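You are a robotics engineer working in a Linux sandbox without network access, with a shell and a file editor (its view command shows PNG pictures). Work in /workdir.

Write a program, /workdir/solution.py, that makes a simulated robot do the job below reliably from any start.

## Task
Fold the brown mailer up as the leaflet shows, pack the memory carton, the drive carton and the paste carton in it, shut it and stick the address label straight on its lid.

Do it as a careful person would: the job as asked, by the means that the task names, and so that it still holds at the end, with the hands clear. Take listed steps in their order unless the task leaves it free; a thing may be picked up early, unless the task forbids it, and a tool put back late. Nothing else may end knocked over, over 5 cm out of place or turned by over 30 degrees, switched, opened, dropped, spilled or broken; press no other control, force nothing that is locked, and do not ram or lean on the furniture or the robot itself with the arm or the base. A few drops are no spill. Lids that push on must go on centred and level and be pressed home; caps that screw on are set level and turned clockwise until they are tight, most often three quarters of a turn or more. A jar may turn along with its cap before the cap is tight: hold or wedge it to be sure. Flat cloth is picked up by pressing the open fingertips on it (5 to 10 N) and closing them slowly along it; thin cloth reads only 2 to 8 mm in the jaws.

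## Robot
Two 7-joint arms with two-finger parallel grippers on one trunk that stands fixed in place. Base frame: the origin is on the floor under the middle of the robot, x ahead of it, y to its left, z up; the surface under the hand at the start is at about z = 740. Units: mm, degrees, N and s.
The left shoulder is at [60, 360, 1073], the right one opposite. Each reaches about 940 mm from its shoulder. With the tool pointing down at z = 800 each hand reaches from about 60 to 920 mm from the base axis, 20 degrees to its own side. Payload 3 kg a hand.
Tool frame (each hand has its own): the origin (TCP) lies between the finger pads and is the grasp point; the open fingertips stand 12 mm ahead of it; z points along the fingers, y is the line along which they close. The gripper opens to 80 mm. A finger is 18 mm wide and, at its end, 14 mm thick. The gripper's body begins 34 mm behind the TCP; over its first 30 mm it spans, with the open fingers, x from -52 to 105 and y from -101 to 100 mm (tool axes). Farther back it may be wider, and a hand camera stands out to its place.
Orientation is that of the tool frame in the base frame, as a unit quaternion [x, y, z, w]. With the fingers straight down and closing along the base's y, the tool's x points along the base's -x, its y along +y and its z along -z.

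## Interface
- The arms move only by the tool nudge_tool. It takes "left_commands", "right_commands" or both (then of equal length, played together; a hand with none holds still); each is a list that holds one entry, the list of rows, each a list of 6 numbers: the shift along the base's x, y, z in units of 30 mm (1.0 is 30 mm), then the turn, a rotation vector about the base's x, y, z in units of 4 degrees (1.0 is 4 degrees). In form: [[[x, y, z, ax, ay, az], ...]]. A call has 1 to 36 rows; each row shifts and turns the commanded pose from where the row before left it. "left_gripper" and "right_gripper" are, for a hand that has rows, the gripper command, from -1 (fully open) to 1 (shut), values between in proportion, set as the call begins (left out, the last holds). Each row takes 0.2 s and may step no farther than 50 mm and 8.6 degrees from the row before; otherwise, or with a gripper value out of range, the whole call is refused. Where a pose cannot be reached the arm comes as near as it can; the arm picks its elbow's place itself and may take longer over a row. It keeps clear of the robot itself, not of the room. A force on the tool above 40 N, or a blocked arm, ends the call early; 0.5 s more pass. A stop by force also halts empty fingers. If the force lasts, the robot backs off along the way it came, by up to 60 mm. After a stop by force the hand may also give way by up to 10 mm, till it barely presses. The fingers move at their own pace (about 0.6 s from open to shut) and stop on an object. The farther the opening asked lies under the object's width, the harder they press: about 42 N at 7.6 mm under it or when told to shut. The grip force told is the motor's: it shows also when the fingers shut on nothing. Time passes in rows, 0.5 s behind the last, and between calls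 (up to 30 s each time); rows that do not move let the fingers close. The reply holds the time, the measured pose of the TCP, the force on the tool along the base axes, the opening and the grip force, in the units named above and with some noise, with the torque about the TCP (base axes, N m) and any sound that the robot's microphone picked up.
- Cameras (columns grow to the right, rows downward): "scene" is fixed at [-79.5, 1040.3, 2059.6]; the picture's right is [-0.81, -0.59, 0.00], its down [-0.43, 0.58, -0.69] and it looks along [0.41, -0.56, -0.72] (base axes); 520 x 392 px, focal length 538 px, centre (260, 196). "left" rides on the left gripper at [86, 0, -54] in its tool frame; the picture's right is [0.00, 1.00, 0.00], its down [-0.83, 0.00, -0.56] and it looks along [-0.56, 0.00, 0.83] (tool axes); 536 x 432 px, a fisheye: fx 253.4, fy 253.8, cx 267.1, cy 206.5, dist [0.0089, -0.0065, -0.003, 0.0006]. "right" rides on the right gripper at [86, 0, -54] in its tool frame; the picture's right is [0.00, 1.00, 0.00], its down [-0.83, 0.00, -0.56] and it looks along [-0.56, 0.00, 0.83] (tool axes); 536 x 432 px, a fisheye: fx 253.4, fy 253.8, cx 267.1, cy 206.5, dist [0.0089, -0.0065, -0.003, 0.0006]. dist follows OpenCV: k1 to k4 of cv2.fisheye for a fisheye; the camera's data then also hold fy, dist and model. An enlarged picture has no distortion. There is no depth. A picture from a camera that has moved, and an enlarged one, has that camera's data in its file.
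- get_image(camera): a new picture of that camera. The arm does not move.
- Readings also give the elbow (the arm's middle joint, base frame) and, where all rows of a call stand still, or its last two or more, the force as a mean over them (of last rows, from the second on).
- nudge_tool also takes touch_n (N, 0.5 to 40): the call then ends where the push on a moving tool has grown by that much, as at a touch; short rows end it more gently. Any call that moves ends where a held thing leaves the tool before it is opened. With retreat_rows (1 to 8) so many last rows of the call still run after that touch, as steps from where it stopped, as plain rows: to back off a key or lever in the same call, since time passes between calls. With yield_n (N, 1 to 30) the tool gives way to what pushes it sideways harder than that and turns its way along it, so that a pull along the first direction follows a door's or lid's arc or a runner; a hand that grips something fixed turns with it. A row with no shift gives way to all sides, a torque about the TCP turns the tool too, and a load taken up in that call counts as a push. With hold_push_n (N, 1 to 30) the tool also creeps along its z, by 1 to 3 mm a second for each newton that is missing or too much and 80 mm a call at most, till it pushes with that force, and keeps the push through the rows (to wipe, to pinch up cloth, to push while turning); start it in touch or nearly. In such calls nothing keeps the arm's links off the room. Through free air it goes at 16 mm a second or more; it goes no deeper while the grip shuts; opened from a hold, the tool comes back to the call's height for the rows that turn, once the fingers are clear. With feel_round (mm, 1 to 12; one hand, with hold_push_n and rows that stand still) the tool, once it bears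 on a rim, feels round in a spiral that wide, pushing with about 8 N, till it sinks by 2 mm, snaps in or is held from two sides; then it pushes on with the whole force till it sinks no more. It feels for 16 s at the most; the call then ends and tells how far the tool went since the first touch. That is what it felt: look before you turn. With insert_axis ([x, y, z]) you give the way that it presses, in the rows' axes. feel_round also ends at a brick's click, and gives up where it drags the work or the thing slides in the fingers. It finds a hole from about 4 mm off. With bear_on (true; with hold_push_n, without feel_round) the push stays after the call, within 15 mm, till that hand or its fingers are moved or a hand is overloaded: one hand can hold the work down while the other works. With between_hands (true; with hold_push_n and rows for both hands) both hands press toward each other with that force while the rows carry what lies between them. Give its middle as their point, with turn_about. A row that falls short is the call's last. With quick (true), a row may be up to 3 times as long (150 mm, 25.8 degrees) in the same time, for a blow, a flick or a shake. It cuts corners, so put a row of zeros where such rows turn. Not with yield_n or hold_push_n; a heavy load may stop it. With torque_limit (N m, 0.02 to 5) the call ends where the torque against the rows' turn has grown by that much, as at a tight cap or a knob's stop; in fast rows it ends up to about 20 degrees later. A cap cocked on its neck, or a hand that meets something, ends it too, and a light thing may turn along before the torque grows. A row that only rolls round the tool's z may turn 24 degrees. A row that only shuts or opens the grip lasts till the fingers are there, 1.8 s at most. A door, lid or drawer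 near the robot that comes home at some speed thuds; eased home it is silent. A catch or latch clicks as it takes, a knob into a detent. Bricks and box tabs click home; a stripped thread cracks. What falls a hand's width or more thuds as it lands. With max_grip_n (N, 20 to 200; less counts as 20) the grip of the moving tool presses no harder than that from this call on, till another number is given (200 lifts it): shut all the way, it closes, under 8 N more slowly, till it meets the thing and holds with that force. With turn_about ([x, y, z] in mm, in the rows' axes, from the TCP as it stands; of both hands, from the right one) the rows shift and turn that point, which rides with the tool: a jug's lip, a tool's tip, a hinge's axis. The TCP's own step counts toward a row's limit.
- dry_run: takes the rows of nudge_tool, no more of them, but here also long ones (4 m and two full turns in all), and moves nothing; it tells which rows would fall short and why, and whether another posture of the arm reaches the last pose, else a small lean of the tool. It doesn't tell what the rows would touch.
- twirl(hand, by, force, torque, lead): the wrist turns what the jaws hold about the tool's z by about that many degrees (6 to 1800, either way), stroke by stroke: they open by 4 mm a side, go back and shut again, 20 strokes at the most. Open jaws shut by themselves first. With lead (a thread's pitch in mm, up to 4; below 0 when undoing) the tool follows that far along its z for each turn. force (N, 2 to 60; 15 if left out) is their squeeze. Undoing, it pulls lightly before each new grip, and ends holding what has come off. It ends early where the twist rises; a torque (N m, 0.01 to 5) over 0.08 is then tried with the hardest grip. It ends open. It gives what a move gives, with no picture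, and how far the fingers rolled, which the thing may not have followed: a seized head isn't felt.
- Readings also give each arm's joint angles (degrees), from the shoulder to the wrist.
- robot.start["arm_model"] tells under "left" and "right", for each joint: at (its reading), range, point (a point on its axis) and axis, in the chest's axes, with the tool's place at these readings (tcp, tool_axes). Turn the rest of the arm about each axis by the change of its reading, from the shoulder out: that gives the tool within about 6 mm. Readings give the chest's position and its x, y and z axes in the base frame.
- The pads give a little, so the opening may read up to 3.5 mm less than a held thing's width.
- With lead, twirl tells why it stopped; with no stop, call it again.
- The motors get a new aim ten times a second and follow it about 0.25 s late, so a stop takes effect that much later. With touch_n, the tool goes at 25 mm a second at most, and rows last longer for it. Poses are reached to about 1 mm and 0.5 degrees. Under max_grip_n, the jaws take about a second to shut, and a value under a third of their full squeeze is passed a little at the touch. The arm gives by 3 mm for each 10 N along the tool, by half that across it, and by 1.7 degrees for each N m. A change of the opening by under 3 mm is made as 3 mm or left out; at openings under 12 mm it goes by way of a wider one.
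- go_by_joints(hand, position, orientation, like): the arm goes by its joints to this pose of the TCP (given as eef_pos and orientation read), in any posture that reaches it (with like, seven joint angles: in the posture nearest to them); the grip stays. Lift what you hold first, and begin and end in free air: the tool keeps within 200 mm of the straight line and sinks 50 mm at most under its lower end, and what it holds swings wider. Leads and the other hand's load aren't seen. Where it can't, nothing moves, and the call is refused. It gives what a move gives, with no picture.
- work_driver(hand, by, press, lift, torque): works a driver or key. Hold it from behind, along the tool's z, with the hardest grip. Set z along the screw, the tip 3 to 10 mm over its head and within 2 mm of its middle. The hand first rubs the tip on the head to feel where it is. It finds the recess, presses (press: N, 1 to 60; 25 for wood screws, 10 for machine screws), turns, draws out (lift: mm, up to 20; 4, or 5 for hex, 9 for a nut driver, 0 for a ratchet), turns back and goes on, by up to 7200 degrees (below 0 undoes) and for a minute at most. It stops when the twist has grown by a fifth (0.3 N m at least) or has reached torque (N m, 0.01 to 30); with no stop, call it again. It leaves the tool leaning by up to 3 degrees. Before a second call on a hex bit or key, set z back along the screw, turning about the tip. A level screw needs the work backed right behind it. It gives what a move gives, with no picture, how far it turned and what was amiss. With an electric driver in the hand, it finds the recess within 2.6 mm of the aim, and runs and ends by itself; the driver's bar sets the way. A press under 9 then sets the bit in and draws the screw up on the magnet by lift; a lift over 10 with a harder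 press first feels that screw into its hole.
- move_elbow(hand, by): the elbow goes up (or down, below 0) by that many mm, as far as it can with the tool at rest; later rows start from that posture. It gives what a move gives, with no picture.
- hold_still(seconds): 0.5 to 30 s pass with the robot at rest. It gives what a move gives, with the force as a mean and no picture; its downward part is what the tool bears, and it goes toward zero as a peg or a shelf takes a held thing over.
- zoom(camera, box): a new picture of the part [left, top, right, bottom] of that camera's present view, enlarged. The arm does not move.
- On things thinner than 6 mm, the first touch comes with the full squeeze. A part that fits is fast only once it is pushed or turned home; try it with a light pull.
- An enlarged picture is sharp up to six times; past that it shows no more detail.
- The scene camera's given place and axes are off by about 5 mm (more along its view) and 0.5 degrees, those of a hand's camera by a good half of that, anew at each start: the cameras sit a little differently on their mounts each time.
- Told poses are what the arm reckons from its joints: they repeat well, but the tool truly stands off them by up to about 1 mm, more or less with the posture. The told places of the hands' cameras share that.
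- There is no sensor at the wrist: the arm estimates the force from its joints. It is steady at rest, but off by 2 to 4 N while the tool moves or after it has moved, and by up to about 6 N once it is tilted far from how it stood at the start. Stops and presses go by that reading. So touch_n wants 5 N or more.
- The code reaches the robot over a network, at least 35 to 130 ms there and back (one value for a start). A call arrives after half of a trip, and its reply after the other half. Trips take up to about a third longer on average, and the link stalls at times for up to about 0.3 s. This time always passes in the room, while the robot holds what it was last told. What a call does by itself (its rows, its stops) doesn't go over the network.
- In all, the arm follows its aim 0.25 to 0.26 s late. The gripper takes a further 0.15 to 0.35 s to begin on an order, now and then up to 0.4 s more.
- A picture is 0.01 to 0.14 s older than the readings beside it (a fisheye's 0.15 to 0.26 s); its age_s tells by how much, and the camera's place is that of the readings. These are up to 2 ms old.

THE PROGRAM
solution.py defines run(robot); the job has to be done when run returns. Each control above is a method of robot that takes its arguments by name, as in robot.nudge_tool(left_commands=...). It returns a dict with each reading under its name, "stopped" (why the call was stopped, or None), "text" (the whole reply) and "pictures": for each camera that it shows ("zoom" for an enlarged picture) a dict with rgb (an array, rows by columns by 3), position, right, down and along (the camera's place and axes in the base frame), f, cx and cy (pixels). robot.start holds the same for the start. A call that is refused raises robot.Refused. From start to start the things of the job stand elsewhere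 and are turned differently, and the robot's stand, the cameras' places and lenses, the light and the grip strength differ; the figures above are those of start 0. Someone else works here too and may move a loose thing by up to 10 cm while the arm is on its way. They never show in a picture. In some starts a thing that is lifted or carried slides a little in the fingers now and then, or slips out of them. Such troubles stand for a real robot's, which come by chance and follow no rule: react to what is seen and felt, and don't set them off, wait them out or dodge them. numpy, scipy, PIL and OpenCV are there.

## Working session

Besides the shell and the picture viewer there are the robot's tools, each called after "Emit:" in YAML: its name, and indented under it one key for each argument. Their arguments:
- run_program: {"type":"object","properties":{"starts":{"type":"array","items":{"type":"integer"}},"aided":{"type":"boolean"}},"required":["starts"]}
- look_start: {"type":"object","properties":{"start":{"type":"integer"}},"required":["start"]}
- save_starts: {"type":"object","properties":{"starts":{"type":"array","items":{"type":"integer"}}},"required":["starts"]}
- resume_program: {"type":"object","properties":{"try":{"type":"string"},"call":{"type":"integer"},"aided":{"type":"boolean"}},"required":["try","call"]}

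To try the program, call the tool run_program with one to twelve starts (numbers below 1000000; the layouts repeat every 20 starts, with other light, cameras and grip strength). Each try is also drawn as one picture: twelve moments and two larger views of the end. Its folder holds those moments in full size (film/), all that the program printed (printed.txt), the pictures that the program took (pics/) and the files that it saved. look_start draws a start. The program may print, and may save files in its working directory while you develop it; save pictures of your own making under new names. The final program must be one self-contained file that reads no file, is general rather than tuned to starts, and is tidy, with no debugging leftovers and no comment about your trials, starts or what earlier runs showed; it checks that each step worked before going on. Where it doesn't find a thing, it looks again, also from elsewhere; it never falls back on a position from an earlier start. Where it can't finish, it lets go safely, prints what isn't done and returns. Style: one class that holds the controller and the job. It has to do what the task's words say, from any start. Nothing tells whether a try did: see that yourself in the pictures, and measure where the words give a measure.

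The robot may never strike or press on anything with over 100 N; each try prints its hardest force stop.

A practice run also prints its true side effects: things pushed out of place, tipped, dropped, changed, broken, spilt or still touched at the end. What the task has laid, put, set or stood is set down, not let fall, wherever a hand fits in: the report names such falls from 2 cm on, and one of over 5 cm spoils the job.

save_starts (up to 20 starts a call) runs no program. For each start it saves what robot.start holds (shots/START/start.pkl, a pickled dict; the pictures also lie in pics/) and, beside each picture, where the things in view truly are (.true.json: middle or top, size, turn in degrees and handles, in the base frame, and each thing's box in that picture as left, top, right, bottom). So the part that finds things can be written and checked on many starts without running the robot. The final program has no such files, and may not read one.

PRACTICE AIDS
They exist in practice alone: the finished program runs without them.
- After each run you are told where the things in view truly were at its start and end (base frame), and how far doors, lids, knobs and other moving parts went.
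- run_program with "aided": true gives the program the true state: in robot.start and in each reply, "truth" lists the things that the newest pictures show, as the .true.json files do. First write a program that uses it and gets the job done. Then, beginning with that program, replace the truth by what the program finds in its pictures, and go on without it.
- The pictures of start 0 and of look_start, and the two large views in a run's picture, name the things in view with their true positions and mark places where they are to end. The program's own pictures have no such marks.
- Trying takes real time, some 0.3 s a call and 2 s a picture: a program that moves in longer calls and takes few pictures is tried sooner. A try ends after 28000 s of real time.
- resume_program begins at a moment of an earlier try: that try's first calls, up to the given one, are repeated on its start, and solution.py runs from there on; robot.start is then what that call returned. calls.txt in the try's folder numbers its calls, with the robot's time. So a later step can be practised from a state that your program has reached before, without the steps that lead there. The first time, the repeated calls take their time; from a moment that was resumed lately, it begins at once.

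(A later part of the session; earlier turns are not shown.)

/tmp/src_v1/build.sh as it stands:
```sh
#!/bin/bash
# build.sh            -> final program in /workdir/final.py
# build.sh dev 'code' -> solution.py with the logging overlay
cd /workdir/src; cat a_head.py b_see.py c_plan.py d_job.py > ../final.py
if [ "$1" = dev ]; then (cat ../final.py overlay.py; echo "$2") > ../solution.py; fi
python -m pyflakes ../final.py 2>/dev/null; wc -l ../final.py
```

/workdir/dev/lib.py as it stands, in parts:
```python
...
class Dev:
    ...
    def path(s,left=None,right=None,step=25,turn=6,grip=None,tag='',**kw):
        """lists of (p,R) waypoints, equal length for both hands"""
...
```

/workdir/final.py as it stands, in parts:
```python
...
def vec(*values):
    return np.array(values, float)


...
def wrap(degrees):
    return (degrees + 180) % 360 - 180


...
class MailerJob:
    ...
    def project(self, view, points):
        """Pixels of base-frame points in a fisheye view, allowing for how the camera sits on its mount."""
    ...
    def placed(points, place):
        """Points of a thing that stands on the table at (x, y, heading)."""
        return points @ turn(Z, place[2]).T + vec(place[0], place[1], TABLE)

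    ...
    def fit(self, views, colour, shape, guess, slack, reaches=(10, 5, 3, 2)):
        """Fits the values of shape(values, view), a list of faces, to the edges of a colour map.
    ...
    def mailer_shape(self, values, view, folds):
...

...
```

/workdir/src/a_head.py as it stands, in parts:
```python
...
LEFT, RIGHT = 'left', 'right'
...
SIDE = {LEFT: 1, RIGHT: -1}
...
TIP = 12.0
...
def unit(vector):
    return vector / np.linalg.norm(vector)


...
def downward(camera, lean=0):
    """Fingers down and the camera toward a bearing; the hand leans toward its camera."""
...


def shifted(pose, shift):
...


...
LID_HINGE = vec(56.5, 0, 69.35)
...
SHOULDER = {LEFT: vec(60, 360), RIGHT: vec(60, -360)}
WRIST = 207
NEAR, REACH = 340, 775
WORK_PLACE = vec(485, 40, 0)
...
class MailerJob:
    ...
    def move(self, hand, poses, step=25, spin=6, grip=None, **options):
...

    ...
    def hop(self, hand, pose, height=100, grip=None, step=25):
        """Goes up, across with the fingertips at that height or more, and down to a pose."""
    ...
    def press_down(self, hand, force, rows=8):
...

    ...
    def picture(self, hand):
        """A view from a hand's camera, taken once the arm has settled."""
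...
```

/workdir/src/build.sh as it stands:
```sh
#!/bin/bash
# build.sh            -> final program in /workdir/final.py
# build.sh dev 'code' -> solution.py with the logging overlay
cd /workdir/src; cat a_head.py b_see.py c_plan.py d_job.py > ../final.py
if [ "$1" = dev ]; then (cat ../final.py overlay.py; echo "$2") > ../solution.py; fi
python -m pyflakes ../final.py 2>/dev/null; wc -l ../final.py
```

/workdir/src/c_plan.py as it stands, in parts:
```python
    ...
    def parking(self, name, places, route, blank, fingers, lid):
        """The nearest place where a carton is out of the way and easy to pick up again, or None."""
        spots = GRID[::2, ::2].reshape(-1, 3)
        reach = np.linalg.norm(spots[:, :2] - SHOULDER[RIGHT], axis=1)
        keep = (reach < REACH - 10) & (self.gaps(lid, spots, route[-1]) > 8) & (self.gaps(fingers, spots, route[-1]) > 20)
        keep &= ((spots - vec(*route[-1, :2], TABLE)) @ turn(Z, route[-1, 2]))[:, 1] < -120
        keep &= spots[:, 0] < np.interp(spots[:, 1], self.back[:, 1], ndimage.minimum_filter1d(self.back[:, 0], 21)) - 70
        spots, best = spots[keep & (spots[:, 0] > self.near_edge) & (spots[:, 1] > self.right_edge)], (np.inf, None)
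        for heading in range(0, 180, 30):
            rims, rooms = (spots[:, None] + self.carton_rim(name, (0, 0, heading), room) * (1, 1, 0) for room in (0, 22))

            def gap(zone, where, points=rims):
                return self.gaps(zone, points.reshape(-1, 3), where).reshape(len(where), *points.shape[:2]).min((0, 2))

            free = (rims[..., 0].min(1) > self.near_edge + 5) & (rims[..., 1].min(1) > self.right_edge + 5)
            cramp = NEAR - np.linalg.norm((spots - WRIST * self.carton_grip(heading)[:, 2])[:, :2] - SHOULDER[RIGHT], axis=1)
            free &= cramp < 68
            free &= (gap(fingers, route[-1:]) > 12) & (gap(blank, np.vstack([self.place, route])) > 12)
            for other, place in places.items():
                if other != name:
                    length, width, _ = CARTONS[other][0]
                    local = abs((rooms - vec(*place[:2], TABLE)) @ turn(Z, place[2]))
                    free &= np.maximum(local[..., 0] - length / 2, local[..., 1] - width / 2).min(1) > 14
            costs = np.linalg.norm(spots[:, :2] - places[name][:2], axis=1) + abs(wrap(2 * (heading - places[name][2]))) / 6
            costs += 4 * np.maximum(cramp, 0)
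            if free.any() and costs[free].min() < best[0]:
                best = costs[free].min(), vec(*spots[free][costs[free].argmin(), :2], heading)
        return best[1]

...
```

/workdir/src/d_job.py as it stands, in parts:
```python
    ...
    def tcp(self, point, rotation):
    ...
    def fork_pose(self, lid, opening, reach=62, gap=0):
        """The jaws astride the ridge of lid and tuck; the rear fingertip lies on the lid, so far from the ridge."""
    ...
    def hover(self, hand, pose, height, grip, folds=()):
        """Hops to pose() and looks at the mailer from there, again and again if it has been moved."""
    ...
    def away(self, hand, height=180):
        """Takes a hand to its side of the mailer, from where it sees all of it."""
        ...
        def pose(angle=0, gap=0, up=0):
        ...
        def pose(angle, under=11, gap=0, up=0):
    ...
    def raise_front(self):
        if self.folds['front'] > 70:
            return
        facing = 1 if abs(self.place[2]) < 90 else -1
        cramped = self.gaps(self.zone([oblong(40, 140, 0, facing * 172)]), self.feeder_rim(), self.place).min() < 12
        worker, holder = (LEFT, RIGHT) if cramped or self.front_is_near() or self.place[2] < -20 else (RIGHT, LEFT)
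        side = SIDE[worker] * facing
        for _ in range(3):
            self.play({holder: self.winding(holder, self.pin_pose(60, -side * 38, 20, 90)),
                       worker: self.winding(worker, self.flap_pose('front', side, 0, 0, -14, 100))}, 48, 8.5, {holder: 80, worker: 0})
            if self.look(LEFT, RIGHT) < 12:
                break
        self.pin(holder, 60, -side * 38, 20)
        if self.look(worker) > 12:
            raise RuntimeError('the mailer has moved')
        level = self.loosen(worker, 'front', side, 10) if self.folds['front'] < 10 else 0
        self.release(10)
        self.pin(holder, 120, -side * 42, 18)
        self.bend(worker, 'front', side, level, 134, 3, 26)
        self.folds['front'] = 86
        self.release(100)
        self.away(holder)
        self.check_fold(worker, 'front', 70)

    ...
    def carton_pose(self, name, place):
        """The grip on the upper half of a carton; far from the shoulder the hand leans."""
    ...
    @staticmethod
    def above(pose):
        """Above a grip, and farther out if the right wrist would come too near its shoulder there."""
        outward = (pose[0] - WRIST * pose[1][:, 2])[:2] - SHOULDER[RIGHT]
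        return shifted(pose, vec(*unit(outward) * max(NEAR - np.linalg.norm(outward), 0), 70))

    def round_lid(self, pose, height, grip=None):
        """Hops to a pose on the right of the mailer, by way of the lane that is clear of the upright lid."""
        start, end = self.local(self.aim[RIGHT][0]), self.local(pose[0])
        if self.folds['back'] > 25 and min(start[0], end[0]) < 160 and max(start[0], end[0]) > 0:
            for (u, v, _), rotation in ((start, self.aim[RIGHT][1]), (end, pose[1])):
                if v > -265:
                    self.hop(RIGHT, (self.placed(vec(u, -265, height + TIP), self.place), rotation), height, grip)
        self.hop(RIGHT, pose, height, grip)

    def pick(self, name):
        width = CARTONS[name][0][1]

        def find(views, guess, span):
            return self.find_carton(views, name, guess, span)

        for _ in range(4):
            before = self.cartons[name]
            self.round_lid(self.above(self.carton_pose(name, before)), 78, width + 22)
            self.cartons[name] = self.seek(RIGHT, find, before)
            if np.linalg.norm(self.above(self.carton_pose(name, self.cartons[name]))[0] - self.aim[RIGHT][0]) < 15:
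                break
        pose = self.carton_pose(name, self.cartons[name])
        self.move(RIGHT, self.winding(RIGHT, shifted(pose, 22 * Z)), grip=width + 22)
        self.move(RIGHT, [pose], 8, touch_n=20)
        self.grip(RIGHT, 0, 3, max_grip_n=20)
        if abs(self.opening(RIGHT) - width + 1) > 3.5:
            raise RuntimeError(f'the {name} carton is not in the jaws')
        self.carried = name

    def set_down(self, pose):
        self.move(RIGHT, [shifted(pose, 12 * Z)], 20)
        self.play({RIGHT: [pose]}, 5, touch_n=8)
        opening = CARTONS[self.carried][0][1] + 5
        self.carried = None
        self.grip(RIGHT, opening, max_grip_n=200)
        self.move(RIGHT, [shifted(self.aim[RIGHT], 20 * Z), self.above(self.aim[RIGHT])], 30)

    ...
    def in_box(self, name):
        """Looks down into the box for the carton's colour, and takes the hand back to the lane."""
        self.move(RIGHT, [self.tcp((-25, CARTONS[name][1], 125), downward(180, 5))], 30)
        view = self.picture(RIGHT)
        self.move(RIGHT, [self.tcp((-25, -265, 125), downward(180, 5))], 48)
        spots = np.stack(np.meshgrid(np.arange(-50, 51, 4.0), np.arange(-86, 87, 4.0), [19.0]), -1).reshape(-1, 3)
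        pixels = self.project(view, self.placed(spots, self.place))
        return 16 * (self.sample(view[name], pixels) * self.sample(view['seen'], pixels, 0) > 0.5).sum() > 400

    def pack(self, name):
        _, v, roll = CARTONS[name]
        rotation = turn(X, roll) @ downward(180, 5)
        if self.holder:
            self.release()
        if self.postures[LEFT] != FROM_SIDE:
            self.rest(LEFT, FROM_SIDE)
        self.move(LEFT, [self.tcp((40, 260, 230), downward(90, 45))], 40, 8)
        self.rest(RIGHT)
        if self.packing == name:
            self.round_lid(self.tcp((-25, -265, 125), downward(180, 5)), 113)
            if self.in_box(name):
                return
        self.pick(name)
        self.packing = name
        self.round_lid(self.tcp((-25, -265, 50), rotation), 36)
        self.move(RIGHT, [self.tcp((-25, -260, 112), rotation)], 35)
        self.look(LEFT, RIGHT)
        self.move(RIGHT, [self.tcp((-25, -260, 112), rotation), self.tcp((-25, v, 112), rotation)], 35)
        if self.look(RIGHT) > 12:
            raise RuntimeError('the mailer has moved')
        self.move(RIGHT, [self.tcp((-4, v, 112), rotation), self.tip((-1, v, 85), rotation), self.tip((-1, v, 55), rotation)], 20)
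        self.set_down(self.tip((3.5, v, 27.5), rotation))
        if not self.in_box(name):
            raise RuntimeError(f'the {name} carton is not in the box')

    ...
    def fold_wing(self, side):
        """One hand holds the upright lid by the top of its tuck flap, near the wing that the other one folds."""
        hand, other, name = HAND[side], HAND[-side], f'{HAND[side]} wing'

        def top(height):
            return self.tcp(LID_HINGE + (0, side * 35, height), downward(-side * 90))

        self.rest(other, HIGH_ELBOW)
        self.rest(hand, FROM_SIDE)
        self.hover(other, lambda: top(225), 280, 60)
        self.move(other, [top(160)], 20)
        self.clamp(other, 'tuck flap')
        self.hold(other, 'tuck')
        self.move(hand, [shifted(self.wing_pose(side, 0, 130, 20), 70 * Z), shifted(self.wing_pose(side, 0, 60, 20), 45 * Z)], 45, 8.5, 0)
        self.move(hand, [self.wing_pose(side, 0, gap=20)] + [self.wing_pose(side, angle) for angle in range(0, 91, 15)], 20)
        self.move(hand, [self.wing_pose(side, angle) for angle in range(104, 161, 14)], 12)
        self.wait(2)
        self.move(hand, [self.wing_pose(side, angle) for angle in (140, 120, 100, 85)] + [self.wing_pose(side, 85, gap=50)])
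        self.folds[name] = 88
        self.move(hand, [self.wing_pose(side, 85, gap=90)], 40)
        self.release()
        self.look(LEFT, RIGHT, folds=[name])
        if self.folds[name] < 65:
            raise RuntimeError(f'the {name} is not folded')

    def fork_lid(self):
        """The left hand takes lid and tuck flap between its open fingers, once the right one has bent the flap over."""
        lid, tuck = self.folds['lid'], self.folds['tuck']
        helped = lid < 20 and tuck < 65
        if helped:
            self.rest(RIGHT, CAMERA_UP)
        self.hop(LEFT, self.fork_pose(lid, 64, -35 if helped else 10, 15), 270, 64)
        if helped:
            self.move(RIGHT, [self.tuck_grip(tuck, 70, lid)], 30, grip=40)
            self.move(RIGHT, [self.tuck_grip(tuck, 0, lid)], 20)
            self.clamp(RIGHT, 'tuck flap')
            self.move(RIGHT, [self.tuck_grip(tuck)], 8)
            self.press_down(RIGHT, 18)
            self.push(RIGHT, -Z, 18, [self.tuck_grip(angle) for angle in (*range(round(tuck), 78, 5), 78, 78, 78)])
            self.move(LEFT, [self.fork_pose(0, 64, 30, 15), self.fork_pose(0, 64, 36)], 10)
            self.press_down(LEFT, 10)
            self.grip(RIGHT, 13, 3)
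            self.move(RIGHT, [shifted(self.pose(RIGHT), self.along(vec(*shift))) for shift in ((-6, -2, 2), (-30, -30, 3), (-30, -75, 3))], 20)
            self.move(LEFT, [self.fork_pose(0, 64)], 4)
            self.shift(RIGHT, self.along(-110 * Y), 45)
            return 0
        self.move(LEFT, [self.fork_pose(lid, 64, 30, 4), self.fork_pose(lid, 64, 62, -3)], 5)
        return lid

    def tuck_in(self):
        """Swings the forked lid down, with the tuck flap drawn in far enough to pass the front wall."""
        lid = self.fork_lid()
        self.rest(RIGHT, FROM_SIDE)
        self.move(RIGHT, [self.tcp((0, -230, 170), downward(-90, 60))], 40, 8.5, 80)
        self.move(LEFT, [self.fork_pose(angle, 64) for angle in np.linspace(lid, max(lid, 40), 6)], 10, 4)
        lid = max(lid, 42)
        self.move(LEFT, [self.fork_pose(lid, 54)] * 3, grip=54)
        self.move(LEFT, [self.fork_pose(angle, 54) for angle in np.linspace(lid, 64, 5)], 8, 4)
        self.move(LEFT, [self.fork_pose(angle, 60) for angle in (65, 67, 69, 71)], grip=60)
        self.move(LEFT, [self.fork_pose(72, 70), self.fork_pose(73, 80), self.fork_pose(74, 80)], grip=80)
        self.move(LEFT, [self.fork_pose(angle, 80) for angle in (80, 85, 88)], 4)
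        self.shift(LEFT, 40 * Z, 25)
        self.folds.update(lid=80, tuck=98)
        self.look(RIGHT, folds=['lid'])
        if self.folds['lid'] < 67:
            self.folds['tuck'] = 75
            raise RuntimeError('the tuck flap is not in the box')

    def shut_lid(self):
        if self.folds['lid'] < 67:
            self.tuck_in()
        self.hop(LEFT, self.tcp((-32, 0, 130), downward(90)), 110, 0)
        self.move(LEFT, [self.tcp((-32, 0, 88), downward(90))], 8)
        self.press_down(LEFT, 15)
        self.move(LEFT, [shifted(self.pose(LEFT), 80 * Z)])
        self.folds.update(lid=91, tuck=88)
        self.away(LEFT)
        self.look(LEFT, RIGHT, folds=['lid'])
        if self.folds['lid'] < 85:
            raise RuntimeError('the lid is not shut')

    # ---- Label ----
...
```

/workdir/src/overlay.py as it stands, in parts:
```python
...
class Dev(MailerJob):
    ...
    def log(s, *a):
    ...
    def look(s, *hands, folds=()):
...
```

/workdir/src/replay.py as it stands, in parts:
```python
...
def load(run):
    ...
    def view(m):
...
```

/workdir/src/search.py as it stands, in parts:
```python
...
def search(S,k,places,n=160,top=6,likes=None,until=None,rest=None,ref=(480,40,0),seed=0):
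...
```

```bash
cd /workdir; for s in 160 162 163 165 166 167 169 173 174 177 178; do python3 - $s <<'E'
import re,sys
L=open(f'/workdir/runs/082_start{sys.argv[1]}/log.txt').read().split('===== shut the lid')[1].split('\n'); out=[]
def g(l):
    A=dict(re.findall(r' (\w+)=(-?\d+)',l)); e=re.search(r'err \[\s*(\S+)',l); t=re.search(r'\] t(\d+)\s*$',l.split('|')[-1].split('heard')[0])
    return f"{A.get('L',0)}/{A.get('TF','?')}e{float(e[1]):.0f}"+(f't{t[1]}' if t and t[1]!='0' else '') if e else '-'
P=[l for l in L if re.search(r'(fork_lid|tuck_in|shut_lid)\S* [lr]\(',l)]
k=[i for i,l in enumerate(P) if 'push r(' in l and 'press_down' not in l.split()[2]][0]
T=[l for l in P if re.search(r'tuck_in l\(',l)][:7]
fz=re.search(r'F\(\S+,(\S+)\)',P[k])[1]
after=[l for l in P[P.index(T[-1]):] if 'press_down' in l][:1]
print(sys.argv[1],'bend',g(P[k]),'F',fz,'|',*[g(l) for l in T],'| press',*[g(l) for l in after])
E
done; src/lg.sh 082_start162 514 535 L,TF,LLW,RLW,e | grep -v -E 'rest|swing|let_go' | cut -c1-100
```

```text
160 bend 10/68e-21 F 13 | 58/54e-22 60/54e-33 75/51e-37 78/44e-35 79/44e-29 86/41e-29 60/41e-26 | press 87/31e-18
162 bend 5/78e0t3 F 15 | 35/112e2 33/127e5 33/128e5 56/129e4 63/123e7 64/106e12 85/94e12 | press 92/88e-1
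163 bend 6/77e-1t3 F 13 | 36/112e0 35/126e4 56/127e4 63/118e4 66/105e8 84/95e8 84/96e8 | press 92/88e0
165 bend 8/70e-16 F 12 | 51/82e-14 53/93e-19 73/66e-29 77/54e-28 78/54e-25 86/48e-24 58/49e-18 | press
166 bend 5/78e-0t3 F 13 | 37/112e2 35/129e6 57/129e5 63/121e6 67/105e9 86/93e9 74/102e9 | press 92/88e-0
167 bend 8/78e1t6 F 12 | 36/112e1 35/130e6 56/128e5 62/122e6 66/105e8 84/95e8 74/102e9 | press 92/88e-2
169 bend 5/78e-2t3 F 13 | 37/112e0 36/126e2 57/126e2 64/119e4 67/105e8 86/94e8 86/94e8 | press 92/88e-2
173 bend 8/77e-1t5 F 14 | 37/112e1 36/128e4 58/128e4 64/120e6 68/104e8 87/93e8 87/93e8 | press 92/88e-3
174 bend 8/72e-16 F 12 | 53/73e-15 55/82e-21 73/62e-29 77/52e-28 79/52e-26 86/48e-26 58/47e-20 | press
177 bend 6/78e-2t4 F 14 | 36/113e1 34/130e5 57/130e4 63/120e5 67/105e7 86/94e8 74/102e8 | press 92/88e-2
178 bend 5/78e-1t3 F 12 | 32/116e5 32/127e5 33/127e5 56/128e5 62/118e5 67/105e8 86/93e8 | press 92/88e-0
514 shut_lid l(-32.0,0.3,86.7) (1,-0,1) w0 L87 TF93 LLW89 RLW89 e-1,-2,0 
515 push l(-31.6,0.2,79.2) (-4,6,14) w0 L92 TF88 LLW89 RLW89 e-1,-1,0 
516 shut_lid l(-31.6,0.8,158.2) (-1,0,-2) w0 L83 TF96 LLW89 RLW89 e-1,-1,0 
517 hop l(-25.7,255.2,179.5) (-1,-1,-2) w0 LLW89 RLW89 e-1,-1,0 
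521 LOOK ('left', 'right') [0.95, 0.96] moved 2.8 err [ 0.8 -0.3 -0. ] lid 84/83
521 ** FAIL shut the lid the lid is not shut
530 hop l(-24.8,255.7,230.3) (-1,1,-2) w26 L83 TF96 LLW89 e1,-0,-0 
531 hop r(-25.1,-255.0,229.5) (1,-1,1) w80 LLW89 RLW89 e1,-0,-0 
535 LOOK ('left', 'right') [0.96, 0.96] moved 1.2 err [0.6 0.6 0.2] lid 81/83 tuck 88/96
```

```bash
cd /workdir; for s in 162 163 166 167 169 173 177 178; do echo -n "$s: "; grep -E 'shut_lid/press_down' runs/082_start$s/log.txt | sed -E 's/.*push l\(([^)]*)\) F\(([^)]*)\).* L=([0-9]+).*\] t[0-9]+(.*)/\1 F\2 L\3 \4/' | tr '\n' '|'; sed -n '/===== shut the lid/,$p' runs/082_start$s/log.txt | grep -E 'heard|LOOK' | sed -E 's/^(\[[0-9]+\]) t[0-9]+ (\S+).*(heard.*|lid [0-9]+\/[0-9]+.*)/\1 \3/' | grep -v LOOK | tr '\n' ' '; echo; done | cut -c1-250; src/lg.sh 082_start168 362 375 x J | cut -c1-90;  src/lg.sh 082_start177 362 367 x J | cut -c1-90; grep -h PLAN runs/082_start1{68,77}/log.txt | cut -c1-70
```

```text
162: -31.6,0.2,79.2 F-4,6,14 L92  |-31.7,1.2,79.3 F-3,4,16 L92  |[512] lid 73/72 [521] lid 84/83 [535] lid 81/83 tuck 88/96 [544] lid 92/90 
163: -32.2,-0.1,79.3 F-3,5,16 L92  |[514] lid 84/84 [523] lid 91/92 
166: -30.9,-0.1,79.4 F-2,5,15 L92  |[517] lid 75/74 [526] lid 88/90 
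167: -32.1,-0.2,79.2 F-4,5,16 L92  |[502] lid 74/74 [511] lid 88/92 
169: -30.9,-0.6,79.4 F1,3,13 L92  |[527] lid 96/86 [536] lid 91/91 
173: -31.6,-0.5,79.2 F-6,4,16 L92  |[503] lid 96/87 [512] lid 91/92 
177: -31.2,-0.5,79.3 F-2,1,14 L92  |[535] lid 74/74 [544] lid 89/90 
178: -31.5,-0.9,79.4 F-3,2,15 L92  |[549] lid 74/74 [558] lid 88/91 
362 pick r(258,-177,19) (-2,2,2) w68 j-50,83,71,101,-83,66,-42   
363 grip r(258,-177,19) (-2,2,2) w45 j-50,83,71,102,-83,66,-42   
364 hop r(258,-177,47) (-1,1,1) w45 j-52,81,74,103,-82,69,-42   
365 hop r(257,-264,47) (-1,2,0) w45 j-59,81,74,102,-81,69,-50   
366 hop r(-24,-264,47) (0,1,2) w45 j-103,68,72,156,-97,54,44   
367 hop r(-24,-264,49) (1,2,2) w45 j-104,68,72,157,-96,55,44   
368 pack r(-25,-259,110) (-1,0,1) w45 j-110,66,85,160,-84,58,41   
372 LOOK ('left', 'right') [0.96, 0.96] moved 1.6 err [ 0.1  1.1 -0.8]
373 pack r(-25,-224,111) (-1,1,1) w45 j-105,64,86,161,-85,56,48   
373 ** SHORT logged/pack right hand out of reach, approached as far as the arm can: r
373 ** FAIL pack the memory carton the right arm falls short
374 hop r(-24,-265,111) (-2,1,1) w45 j-111,64,86,160,-83,56,40   
375 hop r(260,-265,111) (-2,1,2) w45 j-61,76,78,103,-75,73,-51   
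362 pack r(-26,-260,112) (1,-1,-1) w39 j-93,57,91,161,-85,63,74   
366 LOOK ('left', 'right') [0.95, 0.95] moved 4.2 err [ 0.2  2.8 -1.1]
367 pack r(-24,-262,112) (1,-2,-1) w39 j-93,57,91,161,-85,63,75   
367 ** SHORT logged/pack right hand out of reach, approached as far as the arm can: r
367 ** FAIL pack the drive carton the right arm falls short
[17] t25 PLAN [ 343.3 -110.    -0.8] -> [ 410. -100.    5.] {'memory':
[19] t29 PLAN [494.  -37.4  11.8] -> [450. -40.  -5.] {'memory': array
```

```bash
cd /workdir; grep -h 'short by' runs/082_start1{68,77}/log.txt | grep -v '\*\*' | sed -E 's/^(\[[0-9]+\]) t[0-9]+ (\S+) (r\S+) \S+ \S+ (j\S+) (e\S+).*(right hand out.*)/\1 \3 \4 \5 \6/' | cut -c1-260 | head -4; src/lg.sh 082_start160 338 344 x | cut -c1-100; src/lg.sh 082_start178 477 484 L,RLW,LLW,e | cut -c1-100; src/lg.sh 082_start173 243 256 LOW,LWT,LIW,e | grep -v SEAT| cut -c1-100
```

```text
[373] r(-25.3,-224.3,111.7) j-105,64,86,161,-85,56,48 e64,-659,1205 right hand out of reach, approached as far as the arm can: row 3 (row 3: the arm would meet the robot's body; short by 32.0 mm and 0.0 degrees)
[402] r(-25.2,-254.3,124.9) j-109,71,90,161,-88,69,47 e42,-669,1176 right hand out of reach, approached as far as the arm can: row 1 (row 1: the arm would meet the robot's body; short by 17.0 mm and 0.0 degrees)
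[406] r(-26.2,-254.6,130.9) j-110,71,91,161,-86,69,46 e38,-669,1177 right hand out of reach, approached as far as the arm can: row 1 (row 1: the arm would meet the robot's body; short by 14.0 mm and 0.0 degrees)
[409] r(-26.1,-254.4,134.1) j-110,71,92,161,-86,69,46 e38,-668,1178 right hand out of reach, approached as far as the arm can: row 1 (row 1: the arm would meet the robot's body; short by 34.0 mm and 0.0 degrees)
338 hop r(-119.7,-264.3,89.9) (1,-0,2) w68   
339 hop r(-119.4,-221.0,90.0) (2,0,1) w68   
341 CARTON memory [ 369.8 -210.6  -30.4] 0.83 (array([ 0.8, -1.6, -0.4]), 0)
342 ** JUMP memory carton [53.  4.  0.]
342 pick r(-119.3,-221.0,41.5) (1,1,2) w68   
343 ** JUMP memory carton [19.  1.  0.]
343 pick r(-118.7,-220.9,19.3) (1,-1,2) w68   
344 grip r(-118.7,-220.9,19.4) (1,-1,2) w0   
344 ** FAIL pack the memory carton the memory carton is not in the jaws
477 rest l(33.3,348.1,300.2) (-2,0,-2) w44 RLW-6 e1,-1,0 
478 swing l(61.7,350.0,310.3) (-2,-1,-1) w44 RLW-6 e1,-1,0 
479 hop r(57.0,35.6,294.4) (2,-1,1) w60 RLW-6 e1,-1,0 
481 LOOK ('right',) [0.65, 0.65, 0.71, 0.71] moved 12.1 err [ 7.8 -0.7  3.5]
481 ** PLACE [ 7.8 -0.7  3.5]
482 hop r(57.0,34.4,294.9) (3,-1,1) w60 RLW-6 e8,-1,4 
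484 LOOK ('right',) [0.73, 0.73, 0.76, 0.76] moved 8.6 err [ 4.4 -1.8  0.1]
243 fold_wall l(-5.6,202.0,80.1) (2,0,0) w58 LOW48 LWT3 LIW43 e1,0,-0 
244 fold_wall l(-6.1,137.0,68.1) (3,1,4) w58 LOW63 LWT10 LIW84 e1,0,-0 
245 fold_wall l(-5.7,92.3,77.0) (3,-0,1) w58 LOW90 LWT9 LIW75 e1,0,-0 
246 fold_wall l(-5.6,72.9,71.9) (-2,5,4) w59 LOW90 LWT12 LIW90 e1,0,-0 
247 fold_wall l(-4.0,77.1,69.2) (1,1,2) w40 LOW91 LWT13 LIW105 e-0,3,-0 
247 ** STOP fold_wall row 4 (left hand): the force on the tool passed its limit at 46 
248 fold_wall l(-7.0,86.1,46.0) (-0,-1,1) w23 LOW90 LWT27 LIW130 e1,2,-0 
248 HELD   
249 fold_wall l(-6.1,86.6,46.3) (-1,-1,1) w23 LOW90 LWT27 LIW131 e-0,1,0 
250 seat_wall l(-5.9,94.5,47.1) (0,0,-2) w9 LOW90 LWT57 LIW123 e-0,0,0 t1 
251 seat_wall l(-5.6,94.1,48.2) (-0,-1,1) w30 LOW90 LWT44 LIW118 e-0,1,0 
252 push l(-5.8,91.8,39.5) (0,-4,18) w30 LOW89 LWT82 LIW82 e-0,1,0 
253 seat_wall l(-5.3,94.5,43.5) (-0,-1,1) w26 LOW89 LWT64 LIW104 e-0,1,0 
254 seat_wall l(-6.5,94.5,44.7) (0,-1,0) w9 LOW90 LWT65 LIW115 e-0,1,0 
255 push l(-6.0,93.8,43.4) (-1,4,29) w9 LOW90 LWT65 LIW115 e-0,2,0 
256 seat_wall l(-6.1,94.1,43.8) (1,-1,2) w30 LOW89 LWT60 LIW105 e-0,2,0 
```

```bash
cd /workdir; src/build.sh >/dev/null; cat > /tmp/ov.py <<'E'
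import sys; sys.path.insert(0,'/workdir/src')
from replay import *
from final import *
ims=[]
for a in sys.argv[1:]:
    r,n=a.split(':'); n=int(n); d,M,j,view=load(r); m=[m for m in M if m['n']==n][0]; v=view(m); t=m['truth']['brown mailer']; tp=vec(*t['centre'][:2],wrap(t['yaw']+90))
    im=np.array(Image.open(f'{d}/v{n:03d}.png').convert('RGB')); mk=np.dstack([v['card']*255*(.4+.6*v['seen'])]*3).astype(np.uint8); mk[...,2]=np.maximum(mk[...,2],90*(1-v['seen']))
    for f in j.mailer_shape(tp,v,j.folds): cv2.polylines(mk,[np.round(j.project(v,f)*8).astype(np.int32)],True,(255,0,0),1,cv2.LINE_AA,3)
    ims.append(np.hstack([im,mk]))
Image.fromarray(np.vstack(ims)).save('/tmp/o.png')
E
python3 /tmp/ov.py 082_start178:481; python3 - <<'E'
import re,glob,collections
S=collections.defaultdict(list)
for d in sorted(glob.glob('/workdir/runs/082*')):
    step=''
    for l in open(d+'/log.txt'):
        if '=====' in l: step=l.split('=====')[1].strip(); k=0
        m=re.search(r'LOOK (\(.*?\)) \[(.*?)\] moved \S+ (?:err \[(.*?)\])?',l)
        if m and m[3]:
            k+=1; S[re.sub('memory|drive|paste','',step)[-18:],''.join(x[0] for x in re.findall(r"'(\w+)'",m[1]))].append([float(m[2].split(',')[-1]),*map(float,m[3].split())])
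import numpy as np
for k,v in S.items():
    v=np.array(v); print(*k,len(v),f'iou {v[:,0].min():.2f}','max',np.abs(v[:,1:]).max(0))
E
```

```text
ise the front wall lr 12 iou 0.99 max [2.8 2.8 0.5]
ise the front wall r 20 iou 0.96 max [3.  2.4 0.6]
here there is room r 11 iou 0.94 max [1.6 3.6 0.6]
the left front ear l 24 iou 0.98 max [3.6 1.4 0.4]
he right front ear l 12 iou 0.98 max [1.6 4.6 0.5]
he right front ear r 24 iou 0.98 max [2.  1.9 0.7]
 the left back ear r 12 iou 0.98 max [1.1 1.2 0.6]
 the left back ear l 24 iou 0.97 max [2.2 1.6 0.7]
the right back ear l 12 iou 0.99 max [1.6 1.5 0.7]
the right back ear r 24 iou 0.95 max [1.5 2.3 0.6]
aise the back wall r 36 iou 0.94 max [3.2 2.5 0.9]
aise the back wall l 12 iou 0.97 max [1.6 1.  0.6]
fold the left wall l 24 iou 0.98 max [2.3 2.5 1. ]
old the right wall r 24 iou 0.99 max [1.5 3.3 0.6]
pack the  carton lr 41 iou 0.91 max [1.2 3.  1.3]
pack the  carton r 33 iou 0.85 max [1.8 3.1 1.3]
fold the left wing r 12 iou 0.71 max [7.8 3.3 3.5]
fold the left wing lr 11 iou 0.86 max [1.6 2.4 0.8]
old the right wing l 11 iou 0.73 max [2.8 1.2 1.9]
old the right wing lr 11 iou 0.85 max [1.4 3.3 0.7]
shut the lid r 17 iou 0.94 max [3.  3.6 2.4]
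shut the lid lr 19 iou 0.88 max [2.1 3.7 0.7]
reach of both arms r 10 iou 0.91 max [1.2 2.8 0.7]
stick the label on r 16 iou 0.88 max [2.7 3.1 1. ]
check the label r 8 iou 0.74 max [1.1 2.  0.6]
ise the front wall l 4 iou 0.90 max [2.5 1.3 0.5]
here there is room l 1 iou 0.96 max [0.6 1.1 0. ]
the left front ear r 1 iou 0.96 max [1.3 0.8 0.1]
```

View /tmp/o.png

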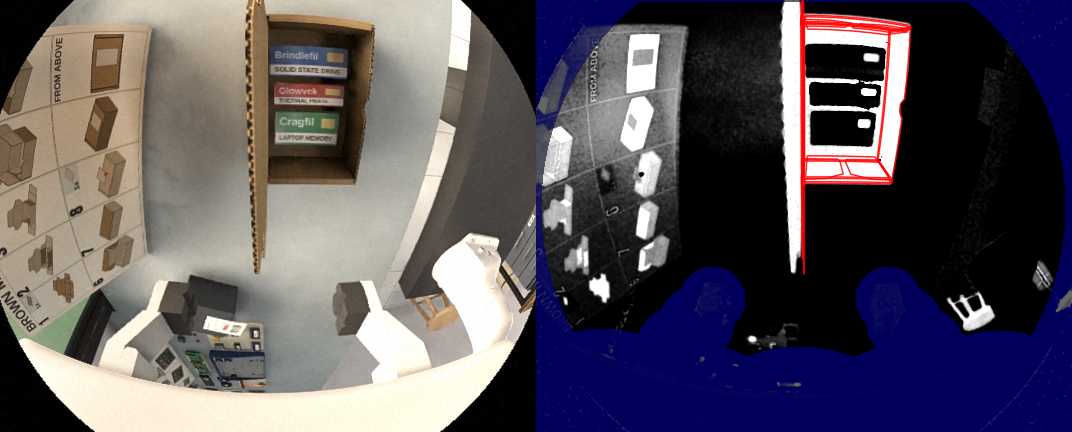

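```bash
cd /workdir; python3 - <<'E'
p='src/a_head.py'; s=open(p).read()
s=s.replace("NEAR, REACH = 340, 775","NEAR, REACH = 358, 775")
open(p,'w').write(s)
p='src/c_plan.py'; s=open(p).read()
s=s.replace("free &= cramp < 68","free &= cramp < 86").replace("costs += 4 * np.maximum(cramp, 0)","costs += 4 * np.maximum(cramp - 15, 0)")
open(p,'w').write(s)
p='src/d_job.py'; s=open(p).read()
def rep(a,b):
    global s
    assert s.count(a)==1,(s.count(a),a)
    s=s.replace(a,b)
rep('''    def above(pose):
        """Above a grip, and farther out if the right wrist would come too near its shoulder there."""
        outward = (pose[0] - WRIST * pose[1][:, 2])[:2] - SHOULDER[RIGHT]
        return shifted(pose, vec(*unit(outward) * max(NEAR - np.linalg.norm(outward), 0), 70))
''','''    def roomy(pose, up=0):
        """So far above a pose, and farther out if the right wrist would come too near its shoulder there."""
        outward = (pose[0] - WRIST * pose[1][:, 2])[:2] - SHOULDER[RIGHT]
        return shifted(pose, vec(*unit(outward) * max(NEAR - np.linalg.norm(outward), 0), up))

    def lane(self, height, rotation):
        """The way from beside the box to its front, past the upright lid."""
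        return [self.roomy(self.tcp((-25, v, height), rotation)) for v in (-262, -175)]
''')
rep("self.hop(RIGHT, (self.placed(vec(u, -265, height + TIP), self.place), rotation), height, grip)","self.hop(RIGHT, self.roomy((self.placed(vec(u, -265, height + TIP), self.place), rotation)), height, grip)")
rep("self.above(self.carton_pose(name, before))","self.roomy(self.carton_pose(name, before), 70)")
rep("self.above(self.carton_pose(name, self.cartons[name]))","self.roomy(self.carton_pose(name, self.cartons[name]), 70)")
rep("self.above(self.aim[RIGHT])","self.roomy(self.aim[RIGHT], 70)")
rep("""        self.move(RIGHT, [self.tcp((-25, -265, 125), downward(180, 5))], 48)
""","""        self.move(RIGHT, self.lane(125, downward(180, 5))[::-1], 48)
""")
rep("""            self.round_lid(self.tcp((-25, -265, 125), downward(180, 5)), 113)
""","""            lane = self.lane(125, downward(180, 5))
            self.round_lid(lane[0], 113)
            self.move(RIGHT, lane, 48)
""")
rep("""        self.round_lid(self.tcp((-25, -265, 50), rotation), 36)
        self.move(RIGHT, [self.tcp((-25, -260, 112), rotation)], 35)
        self.look(LEFT, RIGHT)
        self.move(RIGHT, [self.tcp((-25, -260, 112), rotation), self.tcp((-25, v, 112), rotation)], 35)
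""","""        self.round_lid(self.lane(50, rotation)[0], 36)
        self.move(RIGHT, self.lane(112, rotation)[:1], 35)
        self.look(LEFT, RIGHT)
        self.move(RIGHT, [*self.lane(112, rotation), self.tcp((-25, v, 112), rotation)], 35)
""")
rep("""        def top(height):
            return self.tcp(LID_HINGE + (0, side * 35, height), downward(-side * 90))
""","""        def top(height, u=0):
            return self.tcp(LID_HINGE + (u, side * 35, height), downward(-side * 90))
""")
rep("""        self.hover(other, lambda: top(225), 280, 60)
        self.move(other, [top(160)], 20)
""","""        self.hover(other, lambda: top(225, -55), 280, 60)
        self.move(other, [top(220), top(160)], 20)
""")
rep("""        self.move(LEFT, [self.fork_pose(angle, 64) for angle in np.linspace(lid, max(lid, 40), 6)], 10, 4)
""","""        for _ in range(3):
            self.folds.update(lid=lid + 5, tuck=100)
            moved = self.look(RIGHT, folds=['lid', 'tuck'])
            self.move(LEFT, [self.fork_pose(lid, 64)], 4)
            if moved < 7:
                break
        self.move(LEFT, [self.fork_pose(angle, 64) for angle in np.linspace(lid, max(lid, 40), 6)], 10, 4)
""")
rep("""        self.move(LEFT, [self.fork_pose(lid, 54)] * 3, grip=54)
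""","""        self.move(LEFT, [self.fork_pose(lid, 54)] * 3, grip=54)
        self.peek()
""")
rep("range(round(tuck), 78, 5), 78, 78, 78)","range(round(tuck), 78, 4), 78, 78, 78)")
rep("""        self.press_down(LEFT, 15)
        self.move(LEFT, [shifted(self.pose(LEFT), 80 * Z)])
        self.folds.update(lid=91, tuck=88)
        self.away(LEFT)
        self.look(LEFT, RIGHT, folds=['lid'])
        if self.folds['lid'] < 85:
            raise RuntimeError('the lid is not shut')
""","""        self.press_down(LEFT, 18, 15)
        self.move(LEFT, [shifted(self.pose(LEFT), 80 * Z)])
        self.folds.update(lid=91, tuck=88)
        if not self.lid_is_shut():
            raise RuntimeError('the lid is not shut')

    def lid_is_shut(self):
        for hand in SIDE:
            self.away(hand)
        self.look(LEFT, RIGHT, folds=['lid'])
        return self.folds['lid'] > 86
""")
rep("""        self.look(RIGHT)
        values, agree, _ = self.fit([self.picture(RIGHT)], 'light',""","""        if not self.lid_is_shut():
            self.shut_lid()
        values, agree, _ = self.fit([self.picture(hand) for hand in SIDE], 'light',""")
open(p,'w').write(s)
E
cat >> src/overlay.py <<'E'


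def peek(s):
    keep = s.place, dict(s.folds)
    s.folds.update(lid=36, tuck=120); s.look(RIGHT, folds=['lid', 'tuck'])
    s.place, s.folds = keep
Dev.peek = peek
E
grep -n '=====' runs/082_start174/log.txt | tail -4 | cut -c1-70;  grep -n '=====' runs/082_start160/log.txt | tail -2 | cut -c1-70; grep -n '=====' runs/082_start165/log.txt | tail -2 | cut -c1-70
```

```text
425:[439] t663 ===== slide the box within reach of both arms
433:[447] t674 ===== fold the left wing
450:[468] t707 ===== fold the right wing
467:[489] t741 ===== shut the lid
436:[475] t724 ===== fold the right wing
453:[496] t758 ===== shut the lid
445:[477] t765 ===== fold the right wing
462:[498] t800 ===== shut the lid
```

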